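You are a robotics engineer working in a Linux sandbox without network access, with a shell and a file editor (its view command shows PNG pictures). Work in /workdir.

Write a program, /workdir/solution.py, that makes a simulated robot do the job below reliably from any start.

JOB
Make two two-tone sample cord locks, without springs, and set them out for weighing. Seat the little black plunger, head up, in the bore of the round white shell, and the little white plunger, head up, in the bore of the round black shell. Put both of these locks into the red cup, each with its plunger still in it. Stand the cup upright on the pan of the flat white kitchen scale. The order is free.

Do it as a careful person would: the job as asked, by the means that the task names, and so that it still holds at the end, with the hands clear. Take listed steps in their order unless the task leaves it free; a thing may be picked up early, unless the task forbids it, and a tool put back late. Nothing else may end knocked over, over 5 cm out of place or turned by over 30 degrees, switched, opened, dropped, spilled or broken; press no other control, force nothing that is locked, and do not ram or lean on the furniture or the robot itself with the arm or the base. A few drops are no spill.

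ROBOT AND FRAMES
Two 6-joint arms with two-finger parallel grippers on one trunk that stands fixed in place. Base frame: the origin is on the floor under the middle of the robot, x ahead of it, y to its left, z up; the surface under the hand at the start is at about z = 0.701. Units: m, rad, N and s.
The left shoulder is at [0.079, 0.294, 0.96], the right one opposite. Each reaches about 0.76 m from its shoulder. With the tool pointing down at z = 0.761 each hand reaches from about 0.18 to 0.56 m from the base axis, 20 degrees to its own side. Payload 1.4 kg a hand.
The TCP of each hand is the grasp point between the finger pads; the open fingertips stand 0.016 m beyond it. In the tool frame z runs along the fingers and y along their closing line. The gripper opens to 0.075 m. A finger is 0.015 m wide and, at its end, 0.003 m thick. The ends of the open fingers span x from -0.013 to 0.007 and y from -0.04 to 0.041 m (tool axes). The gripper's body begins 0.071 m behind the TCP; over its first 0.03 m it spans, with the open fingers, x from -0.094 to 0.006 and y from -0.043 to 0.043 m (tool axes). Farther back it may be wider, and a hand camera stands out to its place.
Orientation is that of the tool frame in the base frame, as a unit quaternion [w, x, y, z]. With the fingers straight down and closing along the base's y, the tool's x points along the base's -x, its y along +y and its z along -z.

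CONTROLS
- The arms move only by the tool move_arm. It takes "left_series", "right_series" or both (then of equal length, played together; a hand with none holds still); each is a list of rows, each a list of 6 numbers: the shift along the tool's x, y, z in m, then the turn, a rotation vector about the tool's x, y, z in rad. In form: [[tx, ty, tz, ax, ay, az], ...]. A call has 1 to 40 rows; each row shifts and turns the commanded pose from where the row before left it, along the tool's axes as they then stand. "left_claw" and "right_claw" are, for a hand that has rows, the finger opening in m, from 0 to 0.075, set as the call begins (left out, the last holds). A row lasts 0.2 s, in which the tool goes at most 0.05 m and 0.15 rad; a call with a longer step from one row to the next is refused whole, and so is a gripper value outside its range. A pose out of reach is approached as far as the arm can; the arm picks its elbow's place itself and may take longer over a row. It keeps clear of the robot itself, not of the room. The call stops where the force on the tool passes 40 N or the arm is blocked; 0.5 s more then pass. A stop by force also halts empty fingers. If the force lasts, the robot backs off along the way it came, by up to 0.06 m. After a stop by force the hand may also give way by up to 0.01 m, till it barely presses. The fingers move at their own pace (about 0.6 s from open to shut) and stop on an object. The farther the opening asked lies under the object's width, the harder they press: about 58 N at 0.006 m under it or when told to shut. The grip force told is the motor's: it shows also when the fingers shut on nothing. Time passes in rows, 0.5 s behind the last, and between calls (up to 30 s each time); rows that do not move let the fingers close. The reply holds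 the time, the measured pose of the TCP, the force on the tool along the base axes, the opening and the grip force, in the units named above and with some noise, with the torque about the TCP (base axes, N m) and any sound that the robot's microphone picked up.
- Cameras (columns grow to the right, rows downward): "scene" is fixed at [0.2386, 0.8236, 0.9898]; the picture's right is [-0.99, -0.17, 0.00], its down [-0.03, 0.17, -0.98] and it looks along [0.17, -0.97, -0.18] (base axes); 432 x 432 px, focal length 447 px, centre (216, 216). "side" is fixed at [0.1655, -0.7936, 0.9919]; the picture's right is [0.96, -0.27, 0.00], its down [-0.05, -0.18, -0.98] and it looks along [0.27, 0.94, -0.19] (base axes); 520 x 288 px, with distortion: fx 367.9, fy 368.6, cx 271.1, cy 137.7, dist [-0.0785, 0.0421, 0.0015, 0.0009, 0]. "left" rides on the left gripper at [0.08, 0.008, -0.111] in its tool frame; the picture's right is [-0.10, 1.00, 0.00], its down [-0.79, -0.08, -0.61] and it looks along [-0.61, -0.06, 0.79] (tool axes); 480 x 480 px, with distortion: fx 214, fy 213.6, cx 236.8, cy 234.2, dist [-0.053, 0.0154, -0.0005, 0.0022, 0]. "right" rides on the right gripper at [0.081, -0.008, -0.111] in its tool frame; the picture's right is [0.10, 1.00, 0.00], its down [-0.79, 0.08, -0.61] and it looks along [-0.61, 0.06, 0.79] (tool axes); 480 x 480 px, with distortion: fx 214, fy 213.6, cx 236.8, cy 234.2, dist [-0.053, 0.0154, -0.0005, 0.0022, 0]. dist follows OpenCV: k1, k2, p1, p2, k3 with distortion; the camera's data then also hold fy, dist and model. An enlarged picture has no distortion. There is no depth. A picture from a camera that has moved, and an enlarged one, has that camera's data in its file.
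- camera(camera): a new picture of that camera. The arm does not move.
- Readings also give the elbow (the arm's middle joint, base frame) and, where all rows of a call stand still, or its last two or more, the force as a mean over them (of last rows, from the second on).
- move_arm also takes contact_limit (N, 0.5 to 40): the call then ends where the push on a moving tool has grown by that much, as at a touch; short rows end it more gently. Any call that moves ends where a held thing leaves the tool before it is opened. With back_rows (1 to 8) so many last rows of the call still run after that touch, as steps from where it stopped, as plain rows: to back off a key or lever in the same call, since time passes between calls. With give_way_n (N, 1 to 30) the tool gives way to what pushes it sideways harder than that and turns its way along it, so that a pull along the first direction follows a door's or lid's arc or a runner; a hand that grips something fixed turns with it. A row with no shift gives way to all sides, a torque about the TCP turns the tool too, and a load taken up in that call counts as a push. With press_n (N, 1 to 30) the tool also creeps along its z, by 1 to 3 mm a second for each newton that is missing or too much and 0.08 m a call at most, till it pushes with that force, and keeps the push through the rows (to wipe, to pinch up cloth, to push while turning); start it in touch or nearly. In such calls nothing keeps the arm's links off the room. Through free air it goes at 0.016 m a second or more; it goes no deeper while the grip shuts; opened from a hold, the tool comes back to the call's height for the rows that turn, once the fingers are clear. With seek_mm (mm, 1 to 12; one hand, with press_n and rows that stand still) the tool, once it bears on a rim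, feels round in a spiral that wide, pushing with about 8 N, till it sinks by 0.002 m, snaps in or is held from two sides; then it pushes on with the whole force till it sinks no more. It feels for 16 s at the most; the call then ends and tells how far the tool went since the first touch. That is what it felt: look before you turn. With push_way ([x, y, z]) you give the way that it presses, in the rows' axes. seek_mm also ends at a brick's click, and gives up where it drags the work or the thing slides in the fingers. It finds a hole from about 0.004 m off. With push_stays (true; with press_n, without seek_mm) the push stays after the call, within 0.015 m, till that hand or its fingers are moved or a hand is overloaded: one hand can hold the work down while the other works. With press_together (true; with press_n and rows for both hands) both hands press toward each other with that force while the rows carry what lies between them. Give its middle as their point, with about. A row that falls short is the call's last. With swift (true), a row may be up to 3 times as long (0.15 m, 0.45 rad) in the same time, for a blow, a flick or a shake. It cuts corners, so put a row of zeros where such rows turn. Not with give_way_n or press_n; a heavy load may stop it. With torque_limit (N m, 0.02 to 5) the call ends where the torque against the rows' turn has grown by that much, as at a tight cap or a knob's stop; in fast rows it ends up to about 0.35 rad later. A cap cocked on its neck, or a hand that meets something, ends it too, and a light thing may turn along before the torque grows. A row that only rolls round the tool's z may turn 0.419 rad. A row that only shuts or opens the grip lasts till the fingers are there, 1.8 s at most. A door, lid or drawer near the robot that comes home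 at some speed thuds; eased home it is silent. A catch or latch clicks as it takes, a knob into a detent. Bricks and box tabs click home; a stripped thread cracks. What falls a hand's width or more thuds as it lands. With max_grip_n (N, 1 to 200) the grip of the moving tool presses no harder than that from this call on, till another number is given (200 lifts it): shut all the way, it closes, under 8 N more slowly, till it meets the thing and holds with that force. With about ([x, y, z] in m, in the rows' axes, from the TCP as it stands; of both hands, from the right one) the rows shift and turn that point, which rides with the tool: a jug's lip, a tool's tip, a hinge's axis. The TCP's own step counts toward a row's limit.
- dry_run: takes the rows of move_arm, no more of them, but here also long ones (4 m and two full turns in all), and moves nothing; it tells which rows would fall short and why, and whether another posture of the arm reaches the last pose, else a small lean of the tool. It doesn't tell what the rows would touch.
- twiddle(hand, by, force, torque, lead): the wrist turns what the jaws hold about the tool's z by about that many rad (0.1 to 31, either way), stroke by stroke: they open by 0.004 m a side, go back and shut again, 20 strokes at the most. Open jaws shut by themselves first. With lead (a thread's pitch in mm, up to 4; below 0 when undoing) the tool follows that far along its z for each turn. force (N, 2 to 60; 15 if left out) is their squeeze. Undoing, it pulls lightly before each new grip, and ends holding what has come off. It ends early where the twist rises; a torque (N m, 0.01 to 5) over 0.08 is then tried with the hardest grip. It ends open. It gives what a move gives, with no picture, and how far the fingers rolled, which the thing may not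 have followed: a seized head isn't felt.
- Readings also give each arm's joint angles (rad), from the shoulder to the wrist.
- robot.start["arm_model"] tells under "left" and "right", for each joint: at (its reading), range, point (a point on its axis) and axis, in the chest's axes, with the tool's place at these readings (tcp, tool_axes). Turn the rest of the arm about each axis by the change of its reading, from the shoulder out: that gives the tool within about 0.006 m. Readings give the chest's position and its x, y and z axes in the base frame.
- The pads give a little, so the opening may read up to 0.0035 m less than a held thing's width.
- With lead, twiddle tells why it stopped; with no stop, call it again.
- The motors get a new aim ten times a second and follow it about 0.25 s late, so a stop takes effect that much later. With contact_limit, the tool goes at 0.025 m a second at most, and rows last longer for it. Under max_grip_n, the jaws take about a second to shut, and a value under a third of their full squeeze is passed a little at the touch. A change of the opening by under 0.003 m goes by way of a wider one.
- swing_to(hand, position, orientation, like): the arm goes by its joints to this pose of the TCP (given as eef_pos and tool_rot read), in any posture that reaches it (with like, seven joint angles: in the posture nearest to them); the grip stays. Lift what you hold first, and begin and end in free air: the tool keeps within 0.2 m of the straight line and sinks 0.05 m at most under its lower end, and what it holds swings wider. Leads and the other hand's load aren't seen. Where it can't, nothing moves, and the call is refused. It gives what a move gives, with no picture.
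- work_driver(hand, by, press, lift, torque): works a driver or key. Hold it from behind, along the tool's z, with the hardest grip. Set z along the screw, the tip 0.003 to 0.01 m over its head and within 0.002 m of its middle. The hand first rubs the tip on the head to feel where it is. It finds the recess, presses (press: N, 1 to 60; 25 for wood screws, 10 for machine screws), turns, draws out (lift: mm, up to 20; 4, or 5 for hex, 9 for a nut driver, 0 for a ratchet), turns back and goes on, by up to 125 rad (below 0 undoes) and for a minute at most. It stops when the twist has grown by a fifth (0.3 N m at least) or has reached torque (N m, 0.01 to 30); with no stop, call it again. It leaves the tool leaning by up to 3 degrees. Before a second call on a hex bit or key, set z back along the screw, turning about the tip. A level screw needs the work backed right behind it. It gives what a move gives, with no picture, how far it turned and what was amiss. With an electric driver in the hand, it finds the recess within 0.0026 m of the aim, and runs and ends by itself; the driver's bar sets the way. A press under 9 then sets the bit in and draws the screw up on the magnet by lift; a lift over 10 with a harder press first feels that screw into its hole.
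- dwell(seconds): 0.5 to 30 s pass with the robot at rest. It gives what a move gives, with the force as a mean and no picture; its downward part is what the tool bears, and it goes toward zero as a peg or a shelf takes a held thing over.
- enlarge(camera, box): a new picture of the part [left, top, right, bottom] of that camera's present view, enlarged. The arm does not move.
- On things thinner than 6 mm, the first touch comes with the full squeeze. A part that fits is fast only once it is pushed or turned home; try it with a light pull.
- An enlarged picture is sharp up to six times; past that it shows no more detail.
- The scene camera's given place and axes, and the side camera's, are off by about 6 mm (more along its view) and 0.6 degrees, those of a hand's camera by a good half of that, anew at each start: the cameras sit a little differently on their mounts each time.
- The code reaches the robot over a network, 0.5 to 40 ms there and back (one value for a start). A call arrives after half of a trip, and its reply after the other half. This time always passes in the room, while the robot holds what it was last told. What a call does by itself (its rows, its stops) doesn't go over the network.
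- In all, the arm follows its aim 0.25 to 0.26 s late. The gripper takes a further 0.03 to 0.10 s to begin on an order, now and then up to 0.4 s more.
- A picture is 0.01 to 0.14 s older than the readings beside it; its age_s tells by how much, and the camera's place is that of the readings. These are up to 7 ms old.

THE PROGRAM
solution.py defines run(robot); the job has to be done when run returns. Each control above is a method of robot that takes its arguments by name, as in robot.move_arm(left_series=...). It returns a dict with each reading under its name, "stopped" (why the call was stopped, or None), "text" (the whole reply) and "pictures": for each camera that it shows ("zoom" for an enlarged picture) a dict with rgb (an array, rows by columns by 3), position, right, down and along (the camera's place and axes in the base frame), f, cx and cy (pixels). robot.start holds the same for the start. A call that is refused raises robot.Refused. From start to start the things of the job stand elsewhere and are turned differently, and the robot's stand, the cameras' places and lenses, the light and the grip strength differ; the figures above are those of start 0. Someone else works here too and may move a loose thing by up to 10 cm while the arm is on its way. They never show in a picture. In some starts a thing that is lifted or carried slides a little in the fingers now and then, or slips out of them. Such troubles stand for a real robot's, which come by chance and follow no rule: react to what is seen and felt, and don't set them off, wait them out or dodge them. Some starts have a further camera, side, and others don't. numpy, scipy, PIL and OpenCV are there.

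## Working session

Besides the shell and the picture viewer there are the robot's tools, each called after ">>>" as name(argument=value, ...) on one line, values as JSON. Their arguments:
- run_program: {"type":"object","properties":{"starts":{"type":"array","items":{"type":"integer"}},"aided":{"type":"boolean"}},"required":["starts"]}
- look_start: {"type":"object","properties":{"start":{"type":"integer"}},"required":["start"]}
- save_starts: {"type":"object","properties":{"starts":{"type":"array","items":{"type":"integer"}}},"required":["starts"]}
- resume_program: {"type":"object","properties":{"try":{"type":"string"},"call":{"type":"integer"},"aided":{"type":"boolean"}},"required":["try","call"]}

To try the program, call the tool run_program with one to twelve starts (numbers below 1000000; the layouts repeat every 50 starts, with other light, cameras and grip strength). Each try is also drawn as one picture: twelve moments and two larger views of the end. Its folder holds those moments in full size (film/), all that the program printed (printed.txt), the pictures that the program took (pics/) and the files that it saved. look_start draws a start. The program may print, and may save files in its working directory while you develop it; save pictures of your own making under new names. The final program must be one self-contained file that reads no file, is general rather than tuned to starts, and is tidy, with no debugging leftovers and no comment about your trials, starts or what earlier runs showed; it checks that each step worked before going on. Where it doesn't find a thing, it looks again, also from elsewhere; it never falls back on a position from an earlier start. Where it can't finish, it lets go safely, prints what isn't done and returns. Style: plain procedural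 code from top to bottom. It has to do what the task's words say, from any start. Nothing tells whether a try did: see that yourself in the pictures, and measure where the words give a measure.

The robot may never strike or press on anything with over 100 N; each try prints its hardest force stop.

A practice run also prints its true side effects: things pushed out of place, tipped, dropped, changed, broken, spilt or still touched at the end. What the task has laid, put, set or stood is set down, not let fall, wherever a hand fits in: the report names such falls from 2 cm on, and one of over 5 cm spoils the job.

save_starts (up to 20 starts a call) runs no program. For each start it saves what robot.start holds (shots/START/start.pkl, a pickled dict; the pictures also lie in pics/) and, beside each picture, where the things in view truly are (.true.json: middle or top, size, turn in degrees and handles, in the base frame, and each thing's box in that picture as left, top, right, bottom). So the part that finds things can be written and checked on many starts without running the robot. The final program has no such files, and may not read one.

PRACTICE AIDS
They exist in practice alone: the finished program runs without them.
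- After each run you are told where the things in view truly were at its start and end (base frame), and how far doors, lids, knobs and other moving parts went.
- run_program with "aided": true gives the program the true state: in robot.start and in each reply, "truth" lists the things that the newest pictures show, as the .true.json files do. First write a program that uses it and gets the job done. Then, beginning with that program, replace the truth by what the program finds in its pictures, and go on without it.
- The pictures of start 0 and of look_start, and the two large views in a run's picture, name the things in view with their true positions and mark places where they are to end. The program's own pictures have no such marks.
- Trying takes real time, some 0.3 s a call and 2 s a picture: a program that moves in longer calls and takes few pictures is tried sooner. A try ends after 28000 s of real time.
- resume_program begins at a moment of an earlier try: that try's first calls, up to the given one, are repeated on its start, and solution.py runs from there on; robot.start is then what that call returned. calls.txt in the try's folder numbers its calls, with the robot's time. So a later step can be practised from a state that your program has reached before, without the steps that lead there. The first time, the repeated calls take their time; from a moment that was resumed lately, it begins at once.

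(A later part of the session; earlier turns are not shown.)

View /workdir/view/sheet.png

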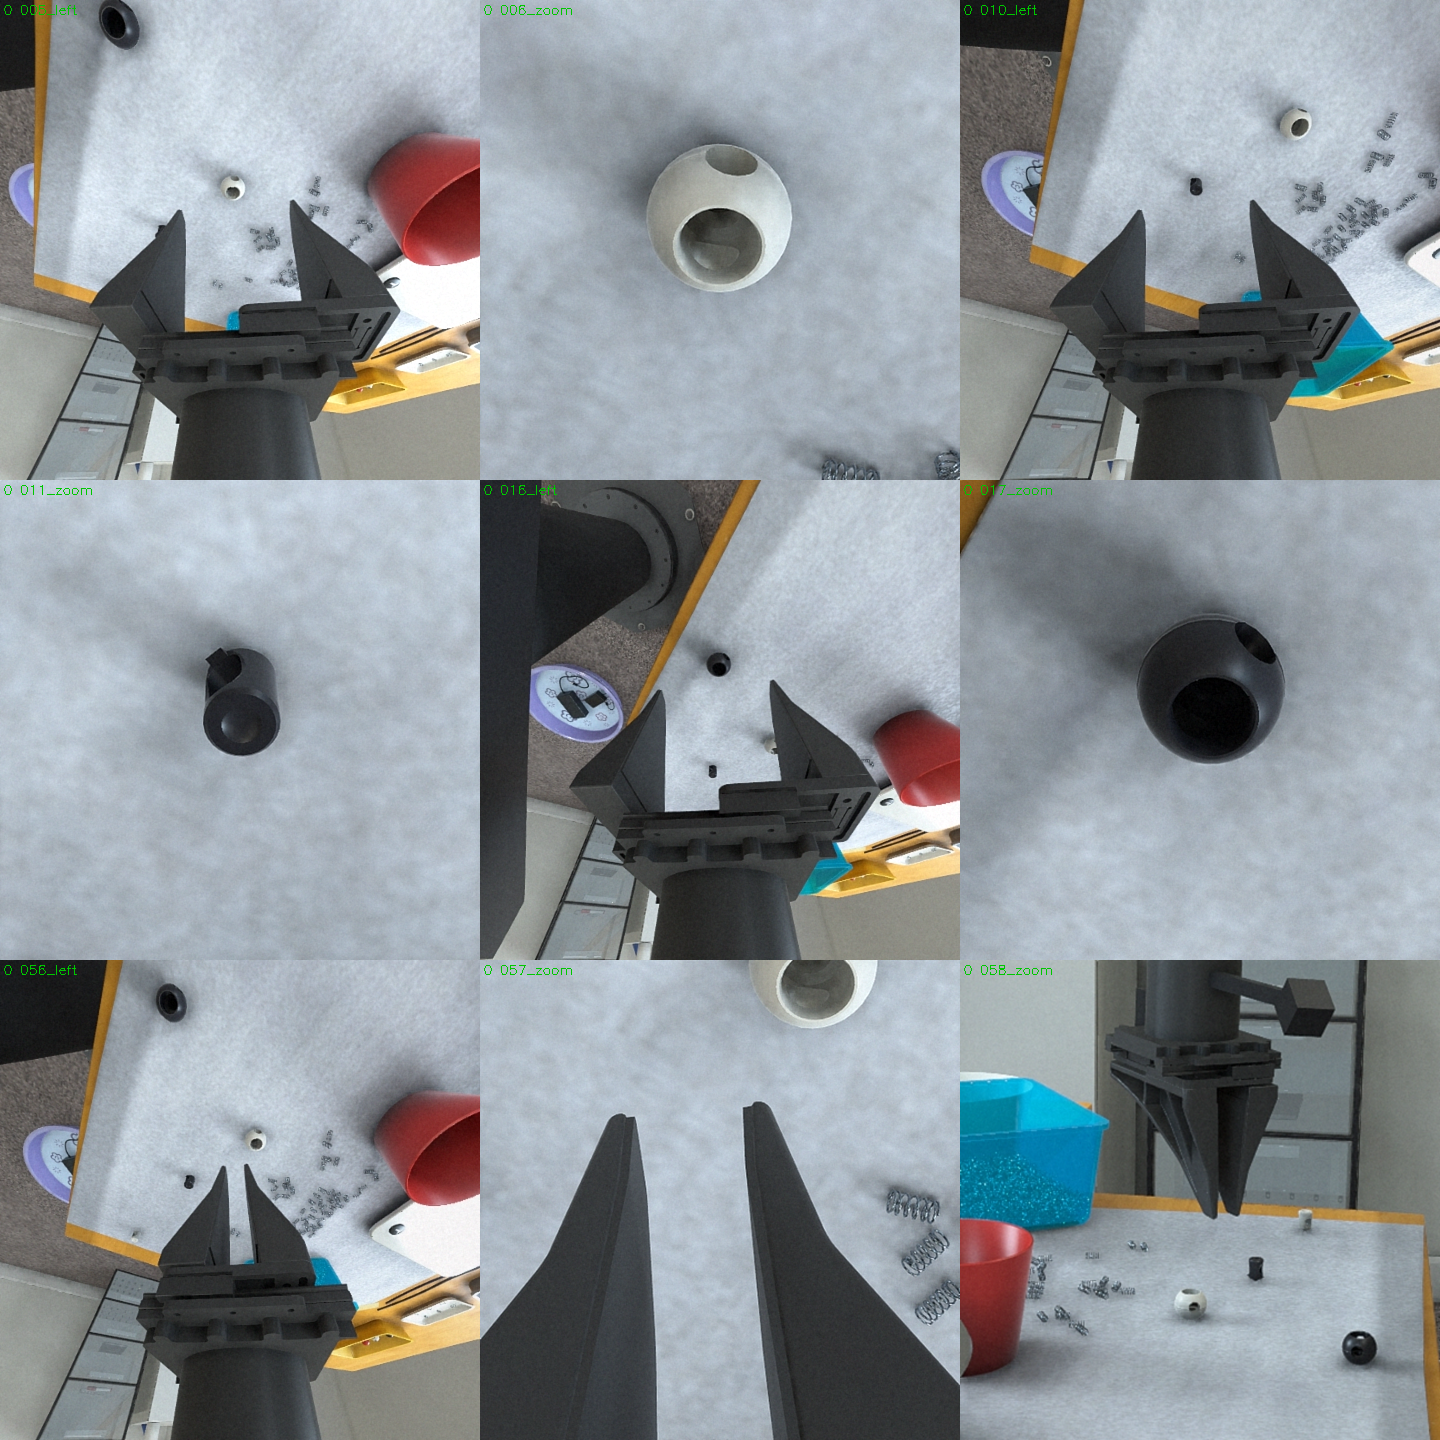

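```bash
cd /workdir; cat > dev/kin.py <<'E'
import numpy as np
from scipy.spatial.transform import Rotation as Rot
J=[0,1,3,4,5,6]
def rotv(v): return Rot.from_rotvec(v).as_matrix()
def logm(R): return Rot.from_matrix(R).as_rotvec()
def pose(r,h):
    q=r[h+'_tool_rot']; return np.array(r[h+'_eef_pos']),Rot.from_quat([q[1],q[2],q[3],q[0]]).as_matrix()
def down(yaw,tilt=0):
    return Rot.from_euler('z',yaw).as_matrix()@Rot.from_euler('y',-tilt).as_matrix()@np.diag([-1.,1,-1])
class Arm:
    def __init__(s,start,h):
        m=start['arm_model'][h];s.h=h
        s.at=np.array(m['at'])[J];s.rng=np.array(m['range'])[J]
        c=np.array([0,0,0.96])
        s.pt=np.array(m['point'])[J]+c;s.ax=np.array(m['axis'])[J];s.ax/=np.linalg.norm(s.ax,axis=1)[:,None]
        s.tcp=np.array(m['tcp'])+c;s.R=Rot.from_matrix(np.array(m['tool_axes']).T).as_matrix()
    def fk(s,q,full=False):
        R=np.eye(3);t=np.zeros(3);P=[];A=[]
        for i in range(6):
            P.append(R@s.pt[i]+t);A.append(R@s.ax[i])
            Q=rotv(s.ax[i]*(q[i]-s.at[i]))
            t=t+R@(s.pt[i]-Q@s.pt[i]);R=R@Q
        p=R@s.tcp+t
        if full:
            P=np.array(P);A=np.array(A)
            return p,R@s.R,np.vstack([np.cross(A,p-P).T,A.T]),P
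        return p,R@s.R
    def ik(s,p,R,q):
        q=np.array(q,float)
        for _ in range(60):
            p0,R0,Jm,_=s.fk(q,True)
            e=np.r_[p-p0,logm(R@R0.T)]
            if np.abs(e).max()<1e-7: return q
            d=np.linalg.solve(Jm.T@Jm+1e-6*np.eye(6),Jm.T@e)
            q+=d*min(1,0.3/np.abs(d).max())
        return None
    def joints(s,r):
        q=np.array(r[s.h+'_joint angles'])[J];q0=q.copy()
        pm=np.array(r[s.h+'_eef_pos']);el=np.array(r[s.h+'_elbow'])
        for _ in range(2):
            p,R,Jm,P=s.fk(q,True)
            Je=np.zeros((3,6));Je[:,0]=np.cross(Jm[3:,0],P[2]-P[0]);Je[:,1]=np.cross(Jm[3:,1],P[2]-P[1])
            A=np.vstack([Jm[:3]/1.2e-4,np.eye(6)/3e-4]);b=np.r_[(pm-p)/1.2e-4,(q0-q)/3e-4]
            q=q+np.linalg.lstsq(A,b,rcond=None)[0]
        return q
def row(p0,R0,p1,R1):
    return [float(a) for a in list(R0.T@(p1-p0))+list(logm(R0.T@R1))]
def rows(p0,R0,p1,R1,step=0.03,n=None):
    rv=logm(R0.T@R1)
    n=n or max(1,int(np.ceil(max(np.linalg.norm(p1-p0)/step,np.linalg.norm(rv)/0.12))))
    out=[];R=R0
    for i in range(n):
        out.append([float(a) for a in list(R.T@(p1-p0)/n)+list(rv/n)]); R=R@rotv(rv/n)
    return out
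def proj(c,P):
    d=P-c['position'];x=d@c['right']/(d@c['along']);y=d@c['down']/(d@c['along'])
    return c['cx']+c['f']*x,c['cy']+c['f']*y
E
cat dev/kin.py > solution.py; cat >> solution.py <<'E'
import pickle
def run(robot):
    r=robot.start
    r=robot.move_arm(right_series=rows(*pose(r,'right'),np.array([0.3,-0.4,0.98]),down(0)))
    h='left';A=Arm(robot.start,h)
    qc=A.at.copy();p,R=A.fk(qc)
    log=[]
    def goq(q,n=1,hold=0,pic=False,**k):
        nonlocal p,R,r,qc
        rs=[]
        for i in range(1,n+1):
            p1,R1=A.fk(qc+(q-qc)*i/n);rs.append(row(p,R,p1,R1));p,R=p1,R1
        r=robot.move_arm(**{h+'_series':rs+[[0]*6]*hold},**k);qc=q.copy()
        qm=A.joints(r)
        print((1000*(qc-q0)).round(1),(1000*(qm-q0)).round(1),(1000*(qc-qm)).round(1),r['stopped'] or '')
        z=robot.enlarge(camera=h,box=[200,140,280,220])['pictures']['zoom'] if pic else None
        log.append((qc,qm,{k:v for k,v in r.items() if k!='pictures'},z))
    q0=A.ik(np.array([0.344,0.056,0.765]),down(-0.72,0.1),qc)
    print(q0,A.at)
    goq(q0,15)
    goq(q0,1,4)
    s=np.array([1,1,1,2,2,2])*0.002
    for d in [1]*12+[-1]*22+[1]*20:
        goq(qc+d*s,1,1,pic=True)
    pickle.dump((log,q0),open('log.pkl','wb'))
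E
```

```text
(no output)
```

>>> run_program(starts=[0])

```text
start 0: the program ran to its end; ended at 59 s after 111 calls; force stops 0; side effects: none; picture: runs/006_start0/film.png
truly, at the start (base frame, m): cord lock plunger middle [0.312, -0.017, 0.709], turned -18.0 degrees; shell bore top [0.344, 0.056, 0.702], turned -69.0 degrees; cord lock plunger middle [0.287, -0.134, 0.709], turned 135.0 degrees; shell bore top [0.244, 0.106, 0.702], turned -97.0 degrees; cord lock shell middle [0.244, 0.106, 0.709], turned -97.0 degrees; red cup for rejects middle [0.46, 0.14, 0.734], turned -90.0 degrees; cord lock shell middle [0.344, 0.056, 0.709], turned -69.0 degrees; kitchen scale pan top [0.658, 0.11, 0.719], turned -90.0 degrees; cord lock middle [0.458, 0.279, 0.718], turned 20.0 degrees; cord lock middle [0.473, 0.259, 0.718], turned -3.0 degrees; captive push button middle [0.459, 0.301, 0.724], slid to -0.0 (shut 0.0, open 0.003); cord lock middle [0.491, 0.259, 0.718], turned -14.0 degrees; cord lock middle [0.459, 0.301, 0.717], turned -157.0 degrees; captive push button middle [0.493, 0.266, 0.716], slid to -0.0 (shut 0.0, open 0.003); cord lock middle [0.489, 0.298, 0.718], turned 122.0 degrees; cord lock middle [0.463, 0.326, 0.718], turned 151.0 degrees
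truly, at the end (base frame, m): cord lock plunger middle [0.312, -0.017, 0.709], turned -18.0 degrees; shell bore top [0.344, 0.056, 0.702], turned -69.0 degrees; cord lock plunger middle [0.287, -0.134, 0.709], turned 135.0 degrees; shell bore top [0.244, 0.106, 0.702], turned -97.0 degrees; cord lock shell middle [0.244, 0.106, 0.709], turned -97.0 degrees; red cup for rejects middle [0.46, 0.14, 0.734], turned -90.0 degrees; cord lock shell middle [0.344, 0.056, 0.709], turned -69.0 degrees; kitchen scale pan top [0.658, 0.11, 0.719], turned -90.0 degrees; kitchen scale tare button middle [0.554, 0.055, 0.72], slid to -0.0 (shut 0.0, open 0.002); cord lock middle [0.473, 0.259, 0.718], turned -3.0 degrees; cord lock middle [0.458, 0.279, 0.718], turned 20.0 degrees; cord lock middle [0.491, 0.259, 0.718], turned -14.0 degrees; captive push button middle [0.493, 0.266, 0.716], slid to -0.0 (shut 0.0, open 0.003); captive push button middle [0.459, 0.301, 0.724], slid to -0.0 (shut 0.0, open 0.003); cord lock middle [0.459, 0.301, 0.717], turned -157.0 degrees; cord lock middle [0.535, 0.251, 0.718], turned 102.0 degrees
truly, parts that move: captive push button slides from 0 (shut) to 3 (open) mm: -0 at the start, -0 to -0 on the way, -0 at the end; kitchen scale tare button slides from 0 (shut) to 2 (open) mm: -0 at the start, -0 to -0 on the way, -0 at the end
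-20. -20. -20.] [ -5.5   8.4 -11.6  -8.7 -16.9 -11.6] [ -4.5 -18.4   1.6 -11.3  -3.1  -8.4] 
[-12. -12. -12. -24. -24. -24.] [ -5.5   5.2 -16.6  -9.1 -16.9 -16.6] [ -6.5 -17.2   4.6 -14.9  -7.1  -7.4] 
[-14. -14. -14. -28. -28. -28.] [ -7.5  -2.1 -14.7 -22.  -19.9 -18.7] [ -6.5 -11.9   0.7  -6.   -8.1  -9.3] 
[-16. -16. -16. -32. -32. -32.] [ -8.9  -2.  -16.7 -23.1 -26.7 -25.7] [ -7.1 -14.    0.7  -8.9  -5.3  -6.3] 
[-18. -18. -18. -36. -36. -36.] [-10.3  -3.8 -22.1 -32.  -27.  -25.6] [ -7.7 -14.2   4.1  -4.   -9.  -10.4] 
[-20. -20. -20. -40. -40. -40.] [-14.4  -5.4 -22.3 -37.4 -33.9 -35.6] [ -5.6 -14.6   2.3  -2.6  -6.1  -4.4] 
[-18. -18. -18. -36. -36. -36.] [-14.2  -5.3 -22.2 -32.4 -34.  -35.6] [ -3.8 -12.7   4.2  -3.6  -2.   -0.4] 
[-16. -16. -16. -32. -32. -32.] [-14.4  -5.7 -20.2 -28.1 -31.9 -32.6] [ -1.6 -10.3   4.2  -3.9  -0.1   0.6] 
[-14. -14. -14. -28. -28. -28.] [-14.3  -7.  -16.6 -28.  -32.  -30.6] [ 0.3 -7.   2.6 -0.   4.   2.6] 
[-12. -12. -12. -24. -24. -24.] [-13.9  -6.6 -16.2 -17.8 -29.1 -28.6] [ 1.9 -5.4  4.2 -6.2  5.1  4.6] 
[-10. -10. -10. -20. -20. -20.] [ -8.9  -5.4  -9.8 -19.9 -19.7 -25.7] [-1.1 -4.6 -0.2 -0.1 -0.3  5.7] 
[ -8.  -8.  -8. -16. -16. -16.] [-10.2  -7.   -7.6 -19.9 -20.  -25.6] [ 2.2 -1.  -0.4  3.9  4.   9.6] 
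[ -6.  -6.  -6. -12. -12. -12.] [ -8.9  -7.1  -6.  -13.3 -17.7 -20.7] [2.9 1.1 0.  1.3 5.7 8.7] 
[-4. -4. -4. -8. -8. -8.] [ -8.8  -6.7  -5.1 -14.7 -16.8 -14.7] [4.8 2.7 1.1 6.7 8.8 6.7] 
[-2. -2. -2. -4. -4. -4.] [-5.5 -6.9 -4.4 -8.9 -7.9 -6.6] [3.5 4.9 2.4 4.9 3.9 2.6] 
[ 0.  0.  0.  0.  0. -0.] [-5.8 -6.9 -4.2 -5.7 -7.8 -6.7] [5.8 6.9 4.2 5.7 7.8 6.7] 
[2. 2. 2. 4. 4. 4.] [-2.3 -6.9 -4.3  3.2 -2.6 -4.7] [4.3 8.9 6.3 0.8 6.6 8.7] 
[4. 4. 4. 8. 8. 8.] [-1.9 -2.1 -4.7 12.   4.3  2.3] [ 5.9  6.1  8.7 -4.   3.7  5.7] 
[ 6.  6.  6. 12. 12. 12.] [-0.1 -1.9 -0.6 11.9  3.9  4.4] [6.1 7.9 6.6 0.1 8.1 7.6] 
[ 8.  8.  8. 16. 16. 16.] [ 3.3  1.8  2.  18.8 10.2 12.3] [ 4.7  6.2  6.  -2.8  5.8  3.7] 
[10. 10. 10. 20. 20. 20.] [ 5.7  3.3  7.4 18.6 15.  14.4] [4.3 6.7 2.6 1.4 5.  5.6] 
[12. 12. 12. 24. 24. 24.] [ 6.4  3.7  9.  19.8 15.1 14.3] [5.6 8.3 3.  4.2 8.9 9.7] 
[14. 14. 14. 28. 28. 28.] [10.2  3.7 13.1 19.9 27.3 25.3] [ 3.8 10.3  0.9  8.1  0.7  2.7] 
[16. 16. 16. 32. 32. 32.] [10.4  5.6 16.8 26.  27.1 25.3] [ 5.6 10.4 -0.8  6.   4.9  6.7] 
[18. 18. 18. 36. 36. 36.] [10.9  6.8 16.5 27.2 26.9 25.4] [ 7.1 11.2  1.5  8.8  9.1 10.6] 
[20. 20. 20. 40. 40. 40.] [15.4 14.  13.3 44.9 34.2 37.3] [ 4.6  6.   6.7 -4.9  5.8  2.7]
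```

```bash
cd /workdir; ls . runs/006_start0 | grep -v pics; cat > dev/an1.py <<'E'
import pickle,numpy as np,cv2,sys,glob
sys.path.insert(0,'dev');from kin import *
log,q0=pickle.load(open(glob.glob('runs/006_start0/**/log.pkl',recursive=True)[0] if glob.glob('runs/006_start0/**/log.pkl',recursive=True) else 'log.pkl','rb'))
np.set_printoptions(linewidth=200,suppress=True,precision=1)
ref=None
for qc,qm,r,z in log:
    s=''
    if z is not None:
        g=cv2.cvtColor(z['rgb'],cv2.COLOR_RGB2GRAY).astype(np.float32)
        P=np.array([0.344,0.056,0.712]);u,v=proj(z,P)
        if ref is None:
            c=z['rgb'].astype(np.float32);m=cv2.GaussianBlur(c[...,0]-c[...,2],(0,0),8)>0
            ys,xs=np.nonzero(m);u0,v0=int(xs.mean()),int(ys.mean());ref=g[v0-60:v0+60,u0-60:u0+60]
        m=cv2.matchTemplate(g,ref,cv2.TM_CCOEFF_NORMED);y,x=np.unravel_index(m.argmax(),m.shape)
        dx=(m[y,x-1]-m[y,x+1])/(2*(m[y,x-1]+m[y,x+1]-2*m[y,x]));dy=(m[y-1,x]-m[y+1,x])/(2*(m[y-1,x]+m[y+1,x]-2*m[y,x]))
        k=np.linalg.norm(P-z['position'])/z['f']*1000
        s='res mm %.2f %.2f'%((x+dx+60-u)*k,(y+dy+60-v)*k)
    print(round(1000*(qc-q0)[0]),1000*(qm-q0),1000*(qc-qm),s)
E
python3 dev/an1.py
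```

```text
.:
dev
runs
shots
solution.py
start0
view

runs/006_start0:
calls.txt
film
film.png
log.pkl
printed.txt
solution.py
0 [-0.7 -9.9 -7.4 10.1  1.2  9.3] [  0.7   9.9   7.4 -10.1  -1.2  -9.3] 
0 [ -0.6 -10.3  -6.    9.8   1.1   9.3] [ 0.6 10.3  6.  -9.8 -1.1 -9.3] 
2 [ 1.3 -5.3 -2.9  5.9  1.2  9.3] [ 0.7  7.3  4.9 -1.9  2.8 -5.3] res mm -1.92 -6.04
4 [ 1.4 -3.1 -2.3  6.3  1.1 11.3] [ 2.6  7.1  6.3  1.7  6.9 -3.3] res mm -1.80 -5.89
6 [ 3.5  1.7 -2.7 15.   6.1 12.4] [ 2.5  4.3  8.7 -3.   5.9 -0.4] res mm -1.67 -5.89
8 [ 5.2  0.2  6.3 11.8 13.2 12.3] [2.8 7.8 1.7 4.2 2.8 3.7] res mm -1.53 -5.74
10 [ 5.4  2.   6.5 15.1 11.1 12.3] [4.6 8.  3.5 4.9 8.9 7.7] res mm -1.61 -5.56
12 [ 7.   8.7  6.2 26.  16.9 21.4] [ 5.   3.3  5.8 -2.   7.1  2.6] res mm -1.36 -5.36
14 [12.1  8.6 11.1 24.  22.3 23.3] [1.9 5.4 2.9 4.  5.7 4.7] res mm -1.27 -5.24
16 [13.3  8.7 11.5 29.2 27.2 32.3] [ 2.7  7.3  4.5  2.8  4.8 -0.3] res mm -1.22 -5.51
18 [13.4  8.9 13.  30.8 27.1 32.3] [4.6 9.1 5.  5.2 8.9 3.7] res mm -1.02 -5.41
20 [16.7 10.7 15.  37.8 30.5 33.3] [3.3 9.3 5.  2.2 9.5 6.7] res mm -1.14 -5.50
22 [19.6 15.8 18.4 43.1 36.1 42.4] [2.4 6.2 3.6 0.9 7.9 1.6] res mm -0.62 -5.40Traceback (most recent call last):
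  File "/workdir/dev/an1.py", line 15, in <module>
    dx=(m[y,x-1]-m[y,x+1])/(2*(m[y,x-1]+m[y,x+1]-2*m[y,x]));dy=(m[y-1,x]-m[y+1,x])/(2*(m[y-1,x]+m[y+1,x]-2*m[y,x]))
                                                                         ~^^^^^^^
IndexError: index 361 is out of bounds for axis 0 with size 361
```

```bash
cd /workdir; cat > dev/an1.py <<'E'
import pickle,numpy as np,cv2,sys,glob
sys.path.insert(0,'dev');from kin import *
log,q0=pickle.load(open('runs/006_start0/log.pkl','rb'))
np.set_printoptions(linewidth=200,suppress=True,precision=1)
prev=None;tot=np.zeros(2)
for qc,qm,r,z in log:
    s=''
    if z is not None:
        g=cv2.cvtColor(z['rgb'],cv2.COLOR_RGB2GRAY).astype(np.float32)
        if prev is not None:
            g0,z0=prev
            d=z0['along']+z0['right']*(240-z0['cx'])/z0['f']+z0['down']*(240-z0['cy'])/z0['f']
            P=z0['position']+d*(0.705-z0['position'][2])/d[2]
            u,v=proj(z,P)
            m=cv2.matchTemplate(g,g0[100:380,100:380],cv2.TM_CCOEFF_NORMED);y,x=np.unravel_index(m.argmax(),m.shape)
            dx=(m[y,x-1]-m[y,x+1])/(2*(m[y,x-1]+m[y,x+1]-2*m[y,x]));dy=(m[y-1,x]-m[y+1,x])/(2*(m[y-1,x]+m[y+1,x]-2*m[y,x]))
            k=np.linalg.norm(P-z['position'])/z['f']*1000
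            tot+=np.array([x+dx+140-u,y+dy+140-v])*k
            s='mv %.2f %.2f res %.2f %.2f'%((x+dx-100)*k,(y+dy-100)*k,*tot)
        prev=g,z
    print(round(1000*(qc-q0)[0]),1000*(qc-qm),s)
E
python3 dev/an1.py
```

```text
0 [  0.7   9.9   7.4 -10.1  -1.2  -9.3] 
0 [ 0.6 10.3  6.  -9.8 -1.1 -9.3] 
2 [ 0.7  7.3  4.9 -1.9  2.8 -5.3] 
4 [ 2.6  7.1  6.3  1.7  6.9 -3.3] mv 0.61 1.69 res 0.12 0.15
6 [ 2.5  4.3  8.7 -3.   5.9 -0.4] mv 0.09 4.52 res 0.27 0.17
8 [2.8 7.8 1.7 4.2 2.8 3.7] mv -0.59 3.27 res 0.43 0.29
10 [4.6 8.  3.5 4.9 8.9 7.7] mv 0.56 1.66 res 0.33 0.42
12 [ 5.   3.3  5.8 -2.   7.1  2.6] mv 0.44 5.23 res 0.49 0.43
14 [1.9 5.4 2.9 4.  5.7 4.7] mv 0.82 1.87 res 0.63 0.45
16 [ 2.7  7.3  4.5  2.8  4.8 -0.3] mv 0.04 1.56 res 0.59 0.06
18 [4.6 9.1 5.  5.2 8.9 3.7] mv 0.17 1.03 res 0.78 0.09
20 [3.3 9.3 5.  2.2 9.5 6.7] mv 0.66 3.27 res 0.71 -0.25
22 [2.4 6.2 3.6 0.9 7.9 1.6] mv 1.05 5.24 res 1.03 -0.53
24 [ 2.6  8.4 -3.1  7.   7.3  5.5] mv 0.00 3.49 res 0.84 -0.55
22 [ 0.7  6.4 -2.8 -2.7  3.3  1.5] mv 0.02 0.01 res 0.96 -0.67
20 [-0.9  4.4  1.8 -7.   1.1 -4.4] mv -0.13 -2.59 res 0.72 -0.00
18 [ 0.5  2.1  1.4 -7.3 -1.1  0.6] mv -0.07 -1.50 res 2.10 -0.10
16 [ -0.9   0.1   0.7 -11.   -4.4  -3.3] mv -0.01 -0.77 res 2.56 -0.04
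14 [ -0.9  -2.    4.7 -10.   -2.4  -0.3] mv 0.32 -3.65 res 2.91 0.41
12 [-3.1 -3.9  2.9 -8.8 -1.3 -4.3] mv 0.66 -1.75 res 2.44 0.57
10 [-4.9 -5.7  0.8  0.  -5.4 -8.3] mv -0.21 -2.81 res 2.59 1.01
8 [-4.3 -7.4 -2.9 -0.9 -4.2 -2.3] mv -0.16 -0.04 res 2.41 0.90
6 [-6.5 -9.4 -4.9 -2.9 -8.1 -7.4] mv -0.08 -0.68 res 2.43 1.09
4 [ -6.7 -10.5  -5.7  -2.   -7.  -11.4] mv 0.49 -1.74 res 2.39 1.21
2 [ -8.3 -13.6  -7.2  -2.   -6.2  -7.3] mv 0.27 -0.96 res 2.42 1.20
0 [-10.  -14.4  -2.9  -6.2  -4.3 -11.3] mv 0.57 -3.57 res 2.42 1.47
-2 [ -8.8 -14.   -3.2  -4.9  -5.   -4.4] mv -1.21 -3.04 res 2.42 1.39
-4 [ -5.8 -12.5   1.7  -2.2  -4.   -7.4] mv -1.21 -7.14 res 2.38 0.79
-6 [ -5.8 -14.4  -0.1  -6.1  -8.   -9.4] mv -0.78 -0.25 res 2.40 1.36
-8 [ -4.6 -16.9   3.5  -8.1  -5.1  -4.4] mv -0.81 -2.84 res 2.09 1.22
-10 [ -4.5 -18.4   1.6 -11.3  -3.1  -8.4] mv 0.07 -0.99 res 1.77 1.05
-12 [ -6.5 -17.2   4.6 -14.9  -7.1  -7.4] mv -0.77 -3.63 res 1.88 0.91
-14 [ -6.5 -11.9   0.7  -6.   -8.1  -9.3] mv -0.80 -6.62 res 1.88 0.50
-16 [ -7.1 -14.    0.7  -8.9  -5.3  -6.3] mv 0.09 -1.54 res 1.46 0.32
-18 [ -7.7 -14.2   4.1  -4.   -9.  -10.4] mv -1.62 -6.87 res 0.69 -0.31
-20 [ -5.6 -14.6   2.3  -2.6  -6.1  -4.4] mv -0.81 -2.83 res 0.77 -0.68
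-18 [ -3.8 -12.7   4.2  -3.6  -2.   -0.4] mv 0.13 1.14 res 0.82 -1.03
-16 [ -1.6 -10.3   4.2  -3.9  -0.1   0.6] mv 0.26 2.02 res 1.00 -0.98
-14 [ 0.3 -7.   2.6 -0.   4.   2.6] mv 0.24 1.86 res 1.08 -1.00
-12 [ 1.9 -5.4  4.2 -6.2  5.1  4.6] mv 0.07 3.52 res 0.88 -0.81
-10 [-1.1 -4.6 -0.2 -0.1 -0.3  5.7] mv -1.12 3.25 res -0.22 -0.77
-8 [ 2.2 -1.  -0.4  3.9  4.   9.6] mv -0.21 0.92 res -0.37 -0.54
-6 [2.9 1.1 0.  1.3 5.7 8.7] mv 0.36 2.58 res -0.05 -0.01
-4 [4.8 2.7 1.1 6.7 8.8 6.7] mv 0.19 0.72 res -0.17 -0.15
-2 [3.5 4.9 2.4 4.9 3.9 2.6] mv -0.36 1.74 res -0.24 -0.09
0 [5.8 6.9 4.2 5.7 7.8 6.7] mv 0.20 1.44 res -0.05 0.23
2 [4.3 8.9 6.3 0.8 6.6 8.7] mv 0.43 2.41 res -0.26 0.23
4 [ 5.9  6.1  8.7 -4.   3.7  5.7] mv -0.41 4.22 res 0.12 0.25
6 [6.1 7.9 6.6 0.1 8.1 7.6] mv 1.43 1.93 res 0.33 0.27
8 [ 4.7  6.2  6.  -2.8  5.8  3.7] mv 0.67 4.59 res 0.47 0.12
10 [4.3 6.7 2.6 1.4 5.  5.6] mv 0.70 3.39 res 1.10 0.36
12 [5.6 8.3 3.  4.2 8.9 9.7] mv 0.16 1.49 res 0.63 0.23
14 [ 3.8 10.3  0.9  8.1  0.7  2.7] mv -0.66 2.14 res 0.68 0.32
16 [ 5.6 10.4 -0.8  6.   4.9  6.7] mv 0.36 3.92 res 0.90 0.08
18 [ 7.1 11.2  1.5  8.8  9.1 10.6] mv 0.47 0.93 res 0.79 0.11
20 [ 4.6  6.   6.7 -4.9  5.8  2.7] mv 0.93 5.39 res 0.85 0.05
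```

```bash
cd /workdir; cat dev/kin.py > solution.py; cat >> solution.py <<'E'
import pickle
def run(robot):
    r=robot.start
    r=robot.move_arm(right_series=rows(*pose(r,'right'),np.array([0.3,-0.4,0.98]),down(0)))
    h='left';A=Arm(robot.start,h)
    qc=A.at.copy();p,R=A.fk(qc)
    log=[];rng=np.random.default_rng(0)
    def path(pts):
        nonlocal p,R,r,qc
        rs=[]
        for p1,R1,n in pts:
            rs+=rows(p,R,p1,R1,n=n);p,R=p1,R1
        r=robot.move_arm(**{h+'_series':rs});qc=A.ik(p,R,qc)
    P0=np.array([0.344,0.056,0.755]);R0=down(-0.72,0.1)
    path([(P0,R0,15)])
    t=R0[:,1];up=np.array([0,0,1.])
    for k,(H,n,side) in enumerate([(0.012,1,0.008),(0.02,2,0.012),(0.02,4,0.012),(0.02,8,0.012),(0.02,4,0)]):
        for i in range(8):
            P=P0+np.r_[rng.uniform(-1,1,2)*0.001,0]
            path([(P+up*H+t*side,R0,2),(P+up*H+t*side,R0,2),(P,R0,n)])
            qm=A.joints(r)
            z=robot.enlarge(camera=h,box=[195,135,275,215])['pictures']['zoom']
            log.append((k,P,qc,qm,{k:v for k,v in r.items() if k!='pictures'},z))
    pickle.dump(log,open('log.pkl','wb'))
E
cat > dev/an2.py <<'E'
import pickle,numpy as np,cv2,sys,glob
sys.path.insert(0,'dev');from kin import *
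log=pickle.load(open(sys.argv[1]+'/log.pkl','rb'))
np.set_printoptions(linewidth=200,suppress=True,precision=1)
prev=None;R0=down(-0.72,0)
for kk,P0,qc,qm,r,z in log:
    g=cv2.cvtColor(z['rgb'],cv2.COLOR_RGB2GRAY).astype(np.float32)
    if prev is None: prev=g,z
    g0,z0=prev
    d=z0['along']+z0['right']*(240-z0['cx'])/z0['f']+z0['down']*(240-z0['cy'])/z0['f']
    P=z0['position']+d*(0.705-z0['position'][2])/d[2]
    u,v=proj(z,P)
    m=cv2.matchTemplate(g,g0[120:360,120:360],cv2.TM_CCOEFF_NORMED);y,x=np.unravel_index(m.argmax(),m.shape)
    dx=(m[y,x-1]-m[y,x+1])/(2*(m[y,x-1]+m[y,x+1]-2*m[y,x]));dy=(m[y-1,x]-m[y+1,x])/(2*(m[y-1,x]+m[y+1,x]-2*m[y,x]))
    k=np.linalg.norm(P-z['position'])/z['f']*1000
    tot=np.array([x+dx+120-u,y+dy+120-v])*k
    print(kk,1000*(qc-qm),'err',1000*R0.T@(pose(r,'left')[0]-P0),'res %.2f %.2f'%tuple(tot))
E
```

```text
(no output)
```

>>> run_program(starts=[0])

```text
start 0: the program ran to its end; ended at 91 s after 82 calls; force stops 0; side effects: none; picture: runs/007_start0/film.png
truly, at the start (base frame, m): cord lock plunger middle [0.312, -0.017, 0.709], turned -18.0 degrees; shell bore top [0.344, 0.056, 0.702], turned -69.0 degrees; cord lock plunger middle [0.287, -0.134, 0.709], turned 135.0 degrees; shell bore top [0.244, 0.106, 0.702], turned -97.0 degrees; cord lock shell middle [0.244, 0.106, 0.709], turned -97.0 degrees; red cup for rejects middle [0.46, 0.14, 0.734], turned -90.0 degrees; cord lock shell middle [0.344, 0.056, 0.709], turned -69.0 degrees; kitchen scale pan top [0.658, 0.11, 0.719], turned -90.0 degrees; cord lock middle [0.458, 0.279, 0.718], turned 20.0 degrees; cord lock middle [0.473, 0.259, 0.718], turned -3.0 degrees; captive push button middle [0.459, 0.301, 0.724], slid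 to -0.0 (shut 0.0, open 0.003); cord lock middle [0.491, 0.259, 0.718], turned -14.0 degrees; cord lock middle [0.459, 0.301, 0.717], turned -157.0 degrees; captive push button middle [0.493, 0.266, 0.716], slid to -0.0 (shut 0.0, open 0.003); cord lock middle [0.489, 0.298, 0.718], turned 122.0 degrees; cord lock middle [0.463, 0.326, 0.718], turned 151.0 degrees
truly, at the end (base frame, m): cord lock plunger middle [0.312, -0.017, 0.709], turned -18.0 degrees; shell bore top [0.344, 0.056, 0.702], turned -69.0 degrees; cord lock plunger middle [0.287, -0.134, 0.709], turned 135.0 degrees; shell bore top [0.244, 0.106, 0.702], turned -97.0 degrees; cord lock shell middle [0.244, 0.106, 0.709], turned -97.0 degrees; red cup for rejects middle [0.46, 0.14, 0.734], turned -90.0 degrees; cord lock shell middle [0.344, 0.056, 0.709], turned -69.0 degrees; kitchen scale pan top [0.658, 0.11, 0.719], turned -90.0 degrees; kitchen scale tare button middle [0.554, 0.055, 0.72], slid to -0.0 (shut 0.0, open 0.002); cord lock middle [0.473, 0.259, 0.718], turned -3.0 degrees; cord lock middle [0.491, 0.259, 0.718], turned -14.0 degrees; cord lock middle [0.458, 0.279, 0.718], turned 20.0 degrees; captive push button middle [0.493, 0.266, 0.716], slid to -0.0 (shut 0.0, open 0.003); captive push button middle [0.459, 0.301, 0.724], slid to -0.0 (shut 0.0, open 0.003); cord lock middle [0.535, 0.251, 0.718], turned 102.0 degrees; cord lock middle [0.459, 0.301, 0.717], turned -157.0 degrees
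truly, parts that move: captive push button slides from 0 (shut) to 3 (open) mm: -0 at the start, -0 to -0 on the way, -0 at the end; kitchen scale tare button slides from 0 (shut) to 2 (open) mm: -0 at the start, -0 to -0 on the way, -0 at the end
```

```bash
cd /workdir; python3 dev/an2.py runs/007_start0
```

```text
0 [ 8.3 11.1 -5.2 -0.2 -1.2  5.1] err [-0.3  3.7 -3. ] res 0.00 0.02
0 [ 4.6  5.1  4.9 -1.7 -0.7  2.9] err [-2.8  1.9 -2.6] res 0.43 0.31
0 [ 4.9 11.1  0.9 -1.6 -1.3  4.1] err [-2.4  2.2 -4. ] res 0.38 0.15
0 [ 6.9 11.7  0.9 -2.1 -1.1  5.4] err [-2.3  2.8 -4.2] res 0.43 0.09
0 [ 7.2 11.1 -1.8 -1.1 -1.5  5.9] err [-1.3  3.4 -3.7] res 0.51 0.28
0 [ 8.1 17.5 -9.1  1.3 -0.9  5.5] err [-0.3  3.3 -4.4] res 0.20 0.23
0 [ 5.8 13.1  1.1 -3.6 -0.9  3.2] err [-2.3  2.3 -5. ] res 0.37 -0.15
0 [ 4.  13.4  2.9 -4.6 -1.1  1.1] err [-2.8  1.7 -5.2] res 0.47 -0.14
1 [ 7.  19.2  0.8 -1.6 -1.2  6.3] err [-3.6  3.1 -6.8] res 0.30 -0.26
1 [ 2.8 15.6  3.3 -2.3 -1.2  3.6] err [-4.   1.6 -6.1] res 0.56 -0.13
1 [ 3.5 11.9  1.9 -0.2 -0.8  3.6] err [-3.3  1.6 -4.6] res 0.64 -0.10
1 [ 6.5  9.2  1.7 -1.6 -1.3  6.6] err [-2.1  3.  -3.4] res 0.24 0.26
1 [ 5.3  8.5  2.5 -0.9 -1.   4.7] err [-2.5  2.2 -3.6] res 0.30 0.05
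1 [ 7.2 11.2  2.9 -2.7 -1.5  8.3] err [-2.6  3.4 -4.4] res 0.36 0.13
1 [ 0.6  9.4 13.3 -7.9 -1.3  1.5] err [-5.1  0.6 -5.9] res 0.69 -0.13
1 [ 0.4 12.7 10.2 -5.3 -1.1  0.5] err [-5.6  0.4 -6.4] res 0.48 -0.31
2 [ 0.9 12.3  3.4 -4.9 -1.1  3. ] err [-2.8  0.7 -5.2] res 0.49 -0.17
2 [ 2.4 10.4  7.6 -7.1 -1.2  3.3] err [-3.4  1.4 -5.3] res 0.66 -0.03
2 [ 5.8  9.8  3.5 -3.  -1.1  6.2] err [-2.8  2.5 -4.1] res 0.42 0.05
2 [ 3.1  9.6  4.  -0.8 -1.4  5.8] err [-3.2  1.9 -4.1] res 0.61 0.08
2 [ 4.   9.8  1.8 -2.  -1.1  5.1] err [-2.1  1.9 -3.7] res 0.31 0.09
2 [ 7.6  6.5  5.5 -1.6 -1.   7.9] err [-3.3  3.3 -3.3] res 0.37 0.23
2 [ 4.6  3.  12.5 -9.8 -1.3  5.6] err [-3.1  2.3 -3.4] res 0.54 0.16
2 [ 2.3  9.3  8.2 -4.4 -1.2  3.1] err [-4.1  1.4 -4.7] res 0.57 -0.21
3 [ 1.4  4.5 10.5 -2.5 -1.   2.7] err [-4.6  0.7 -3.6] res 0.26 0.06
3 [ 5.2  7.3 13.5 -9.8 -1.   6.7] err [-4.4  2.3 -5.1] res 0.62 -0.15
3 [ 3.9  2.3 13.  -6.8 -1.1  5.1] err [-4.   1.9 -3.5] res 0.30 0.31
3 [ 3.2  2.9 14.8 -6.4 -0.9  4.5] err [-4.9  1.5 -3.8] res 0.46 -0.00
3 [ 6.   1.1 20.9 -9.  -0.9  6.6] err [-6.3  2.5 -4.4] res 0.05 0.06
3 [ 2.9  0.7 20.1 -9.3 -0.8  3.2] err [-5.9  1.3 -4. ] res 0.60 -0.15
3 [ 2.3 -1.9 20.  -8.9 -1.1  2.1] err [-5.5  1.3 -3. ] res 0.09 -0.49
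3 [  6.1  -3.9  25.7 -15.3  -0.8   5.6] err [-6.   2.5 -3.3] res 0.33 0.19
4 [  1.6 -10.2  31.2 -13.2  -1.2   2.7] err [-7.1  1.  -2.2] res 0.68 0.16
4 [  2.9 -11.4  32.  -10.7  -1.2  -0. ] err [-7.7  1.3 -2.1] res 1.70 -0.21
4 [ 2.4 -2.2 21.  -6.1 -0.9  2.6] err [-6.4  1.2 -3. ] res 0.68 0.08
4 [-0.4 -2.8 23.1 -8.8 -1.3 -1.4] err [-6.5  0.1 -3.3] res 1.02 -0.12
4 [-0.7 -4.8 24.9 -6.7 -1.4 -0.8] err [-7.3  0.1 -2.9] res 0.96 0.05
4 [ 0.4 -6.2 24.7 -7.6 -0.9  0.9] err [-6.7  0.2 -2.5] res 0.71 0.03
4 [ -1.1  -7.8  28.  -11.   -1.2  -1.6] err [-7.  -0.4 -2.5] res 0.88 -0.15
4 [ 0.3 -0.8 19.  -5.8 -1.3 -0.6] err [-6.1  0.4 -3.1] res 1.30 -0.27
```

```bash
cd /workdir; cat dev/kin.py > solution.py; cat >> solution.py <<'E'
import pickle
np.set_printoptions(linewidth=200,suppress=True,precision=1)
def run(robot):
    r=robot.start
    r=robot.move_arm(right_series=rows(*pose(r,'right'),np.array([0.3,-0.4,0.98]),down(0)))
    h='left';A=Arm(robot.start,h)
    qc=A.at.copy();p,R=A.fk(qc)
    def show(tag):
        qm=A.joints(r)
        print(tag,1000*(qc-qm),'err',1000*R0.T@(pose(r,'left')[0]-p),r['left_contact_force'])
    def path(pts,tag,**k):
        nonlocal p,R,r,qc
        rs=[]
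        for p1,R1,n in pts:
            rs+=rows(p,R,p1,R1,n=n);p,R=p1,R1
        r=robot.move_arm(**{h+'_series':rs},**k);qc=A.ik(p,R,qc);show(tag)
    P0=np.array([0.344,0.056,0.755]);R0=down(-0.72,0.1)
    path([(P0,R0,15)],'go')
    t=R0[:,1];up=np.array([0,0,1.])
    for i in range(10): path([(P0,R0,3)],'zero')
    for i in range(4): r=robot.dwell(seconds=3);show('dwell')
    for i in range(12): path([(P0+up*0.02+t*0.012,R0,2),(P0+up*0.02+t*0.012,R0,2),(P0,R0,3)],'cycle')
    q=Rot.from_matrix(R0).as_quat();q=[float(a) for a in q[[3,0,1,2]]]
    for i in range(8):
        path([(P0+up*0.02+t*0.012,R0,2)],'  up')
        r=robot.swing_to(hand=h,position=[float(a) for a in P0],orientation=q);p,R=P0,R0;qc=A.ik(p,R,qc);show('swing')
    print(r['text'])
    print(robot.dry_run(left_series=[[0.5,0,0,0,0,0]]))
    for i in range(6):
        path([(P0+up*0.02+t*0.012,R0,2)],'  up')
        path([(P0,R0,3)],'climit',contact_limit=20)
E
```

```text
(no output)
```

>>> run_program(starts=[0])

```text
start 0: the program ran to its end; ended at 82 s after 57 calls; force stops 0; side effects: none; picture: runs/008_start0/film.png
truly, at the start (base frame, m): cord lock plunger middle [0.312, -0.017, 0.709], turned -18.0 degrees; shell bore top [0.344, 0.056, 0.702], turned -69.0 degrees; cord lock plunger middle [0.287, -0.134, 0.709], turned 135.0 degrees; shell bore top [0.244, 0.106, 0.702], turned -97.0 degrees; cord lock shell middle [0.244, 0.106, 0.709], turned -97.0 degrees; red cup for rejects middle [0.46, 0.14, 0.734], turned -90.0 degrees; cord lock shell middle [0.344, 0.056, 0.709], turned -69.0 degrees; kitchen scale pan top [0.658, 0.11, 0.719], turned -90.0 degrees; cord lock middle [0.458, 0.279, 0.718], turned 20.0 degrees; cord lock middle [0.473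, 0.259, 0.718], turned -3.0 degrees; captive push button middle [0.459, 0.301, 0.724], slid to -0.0 (shut 0.0, open 0.003); cord lock middle [0.491, 0.259, 0.718], turned -14.0 degrees; cord lock middle [0.459, 0.301, 0.717], turned -157.0 degrees; captive push button middle [0.493, 0.266, 0.716], slid to -0.0 (shut 0.0, open 0.003); cord lock middle [0.489, 0.298, 0.718], turned 122.0 degrees; cord lock middle [0.463, 0.326, 0.718], turned 151.0 degrees
truly, at the end (base frame, m): cord lock plunger middle [0.312, -0.017, 0.709], turned -18.0 degrees; shell bore top [0.344, 0.056, 0.702], turned -69.0 degrees; cord lock plunger middle [0.287, -0.134, 0.709], turned 135.0 degrees; shell bore top [0.244, 0.106, 0.702], turned -97.0 degrees; cord lock shell middle [0.244, 0.106, 0.709], turned -97.0 degrees; red cup for rejects middle [0.46, 0.14, 0.734], turned -90.0 degrees; cord lock shell middle [0.344, 0.056, 0.709], turned -69.0 degrees; kitchen scale pan top [0.658, 0.11, 0.719], turned -90.0 degrees; kitchen scale tare button middle [0.554, 0.055, 0.72], slid to -0.0 (shut 0.0, open 0.002); cord lock middle [0.473, 0.259, 0.718], turned -3.0 degrees; cord lock middle [0.491, 0.259, 0.718], turned -14.0 degrees; cord lock middle [0.458, 0.279, 0.718], turned 20.0 degrees; captive push button middle [0.493, 0.266, 0.716], slid to -0.0 (shut 0.0, open 0.003); captive push button middle [0.459, 0.301, 0.724], slid to -0.0 (shut 0.0, open 0.003); cord lock middle [0.459, 0.301, 0.717], turned -157.0 degrees; cord lock middle [0.535, 0.251, 0.718], turned 102.0 degrees
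truly, parts that move: captive push button slides from 0 (shut) to 3 (open) mm: -0 at the start, -0 to -0 on the way, -0 at the end; kitchen scale tare button slides from 0 (shut) to 2 (open) mm: -0 at the start, -0 to -0 on the way, -0 at the end
5.   -1.6  -2.1  -6.1] err [ 5.9 -1.5  6.2] [0.1, -0.3, -1.8]
swing [ 2.  12.3  8.9 -3.  -1.3  0.7] err [-5.8  1.2 -5.6] [-0.1, 1.8, 2.9]
  up [ -3.5 -19.1  -6.7   7.4  -2.   -6.1] err [ 5.1 -1.5  7.6] [0.2, -0.8, -3.6]
swing [ 5.1 14.4  5.5 -1.5 -0.9  4.6] err [-5.5  2.2 -5.6] [-0.6, 1.7, 2.6]
  up [ -6.9 -16.2  -8.7   2.4  -2.3  -8. ] err [ 6.3 -2.6  6.8] [0.3, -1.9, -3.0]
swing [ 5.5 16.4  3.8  1.8 -1.1  4.6] err [-5.6  2.5 -6.2] [0.6, 0.4, 2.4]
clock: 68.2
left_eef_pos: [0.3494, 0.0546, 0.7617]
left_tool_rot: [0.057, 0.351, 0.934, -0.021]
left_contact_force: [0.6, 0.4, 2.4]
left_ft_torque: [0.04, 0.06, -0.05]
left_opening: 0.075
left_grip_force: 0.0
left_joint angles: [0.705, 0.719, 0.0, 1.745, 0.555, 1.571, -0.014]
left_elbow: [0.2081, 0.174, 1.159]
right_eef_pos: [0.2997, -0.3997, 0.981]
right_tool_rot: [-0.002, 0.003, 1.0, -0.003]
right_contact_force: [-1.3, 1.4, -0.1]
right_ft_torque: [-0.04, 0.02, -0.06]
right_opening: 0.075
right_grip_force: 0.1
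right_joint angles: [-0.335, 0.11, 0.0, 1.707, 1.328, 1.576, -0.33]
right_elbow: [0.1061, -0.316, 1.2221]
chest position: [-0.0001, 0.0002, 0.96]
chest axes: [[1.0, 0.0, 0.0], [0.0, 1.0, 0.0], [0.0, 0.0, 1.0]]
{'stopped': None, 'text': "left hand would fall short: row 1 (row 1: the arm would meet the robot's body; short by 0.373 m and 0.0 rad; no clear posture reaches the last pose from here)", 'left hand would fall short': "row 1 (row 1: the arm would meet the robot's body; short by 0.373 m and 0.0 rad; no clear posture reaches the last pose from here)", 'pictures': {}}
  up [ -6.9 -12.5 -11.4   5.   -2.3  -8. ] err [ 6.2 -2.6  6. ] [1.5, -2.5, -4.0]
climit [ 0.9 14.1  0.4 -4.5  0.7  0.7] err [-2.6  0.4 -4.8] [0.3, 0.6, 1.9]
  up [ -8.2 -14.6 -11.4   7.1  -2.2  -8. ] err [ 6.2 -3.2  6.9] [-3.3, 0.1, -0.9]
climit [ 3.5 11.2  4.1 -7.8  0.9  2.6] err [-2.5  1.2 -4.6] [-0.4, 1.0, 2.2]
  up [  0.3 -12.7 -11.2   7.3  -2.4  -1. ] err [5.7 0.5 6.4] [-1.1, -1.1, -1.8]
climit [ 7.1 14.2  3.8 -8.1  1.1  6.6] err [-2.8  2.6 -5.6] [-0.9, 1.8, 2.4]
  up [ -3.5 -14.6  -9.4   5.   -2.   -4.1] err [ 5.9 -1.5  6.5] [-0.3, -1.1, -3.1]
climit [ 5.6 14.7  0.4 -2.8  0.8  6.7] err [-3.   2.3 -5.2] [0.7, 0.4, 1.7]
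  up [ -1.8  -9.4 -16.1   7.2  -1.9  -2.1] err [ 6.8 -1.   5.8] [0.0, -1.3, -2.6]
climit [ 3.6 14.6 -1.3 -2.5 -1.2  4.7] err [-2.5  1.8 -4.8] [-1.5, 2.3, 2.6]
  up [ -3.1  -5.6 -16.5   7.   -2.2  -2. ] err [ 6.4 -1.1  4.6] [-0.1, -0.5, -2.3]
climit [ 5.5 18.5 -2.7 -6.8  0.9  6.6] err [-1.6  2.2 -6.2] [-2.3, 1.3, 2.3]
```

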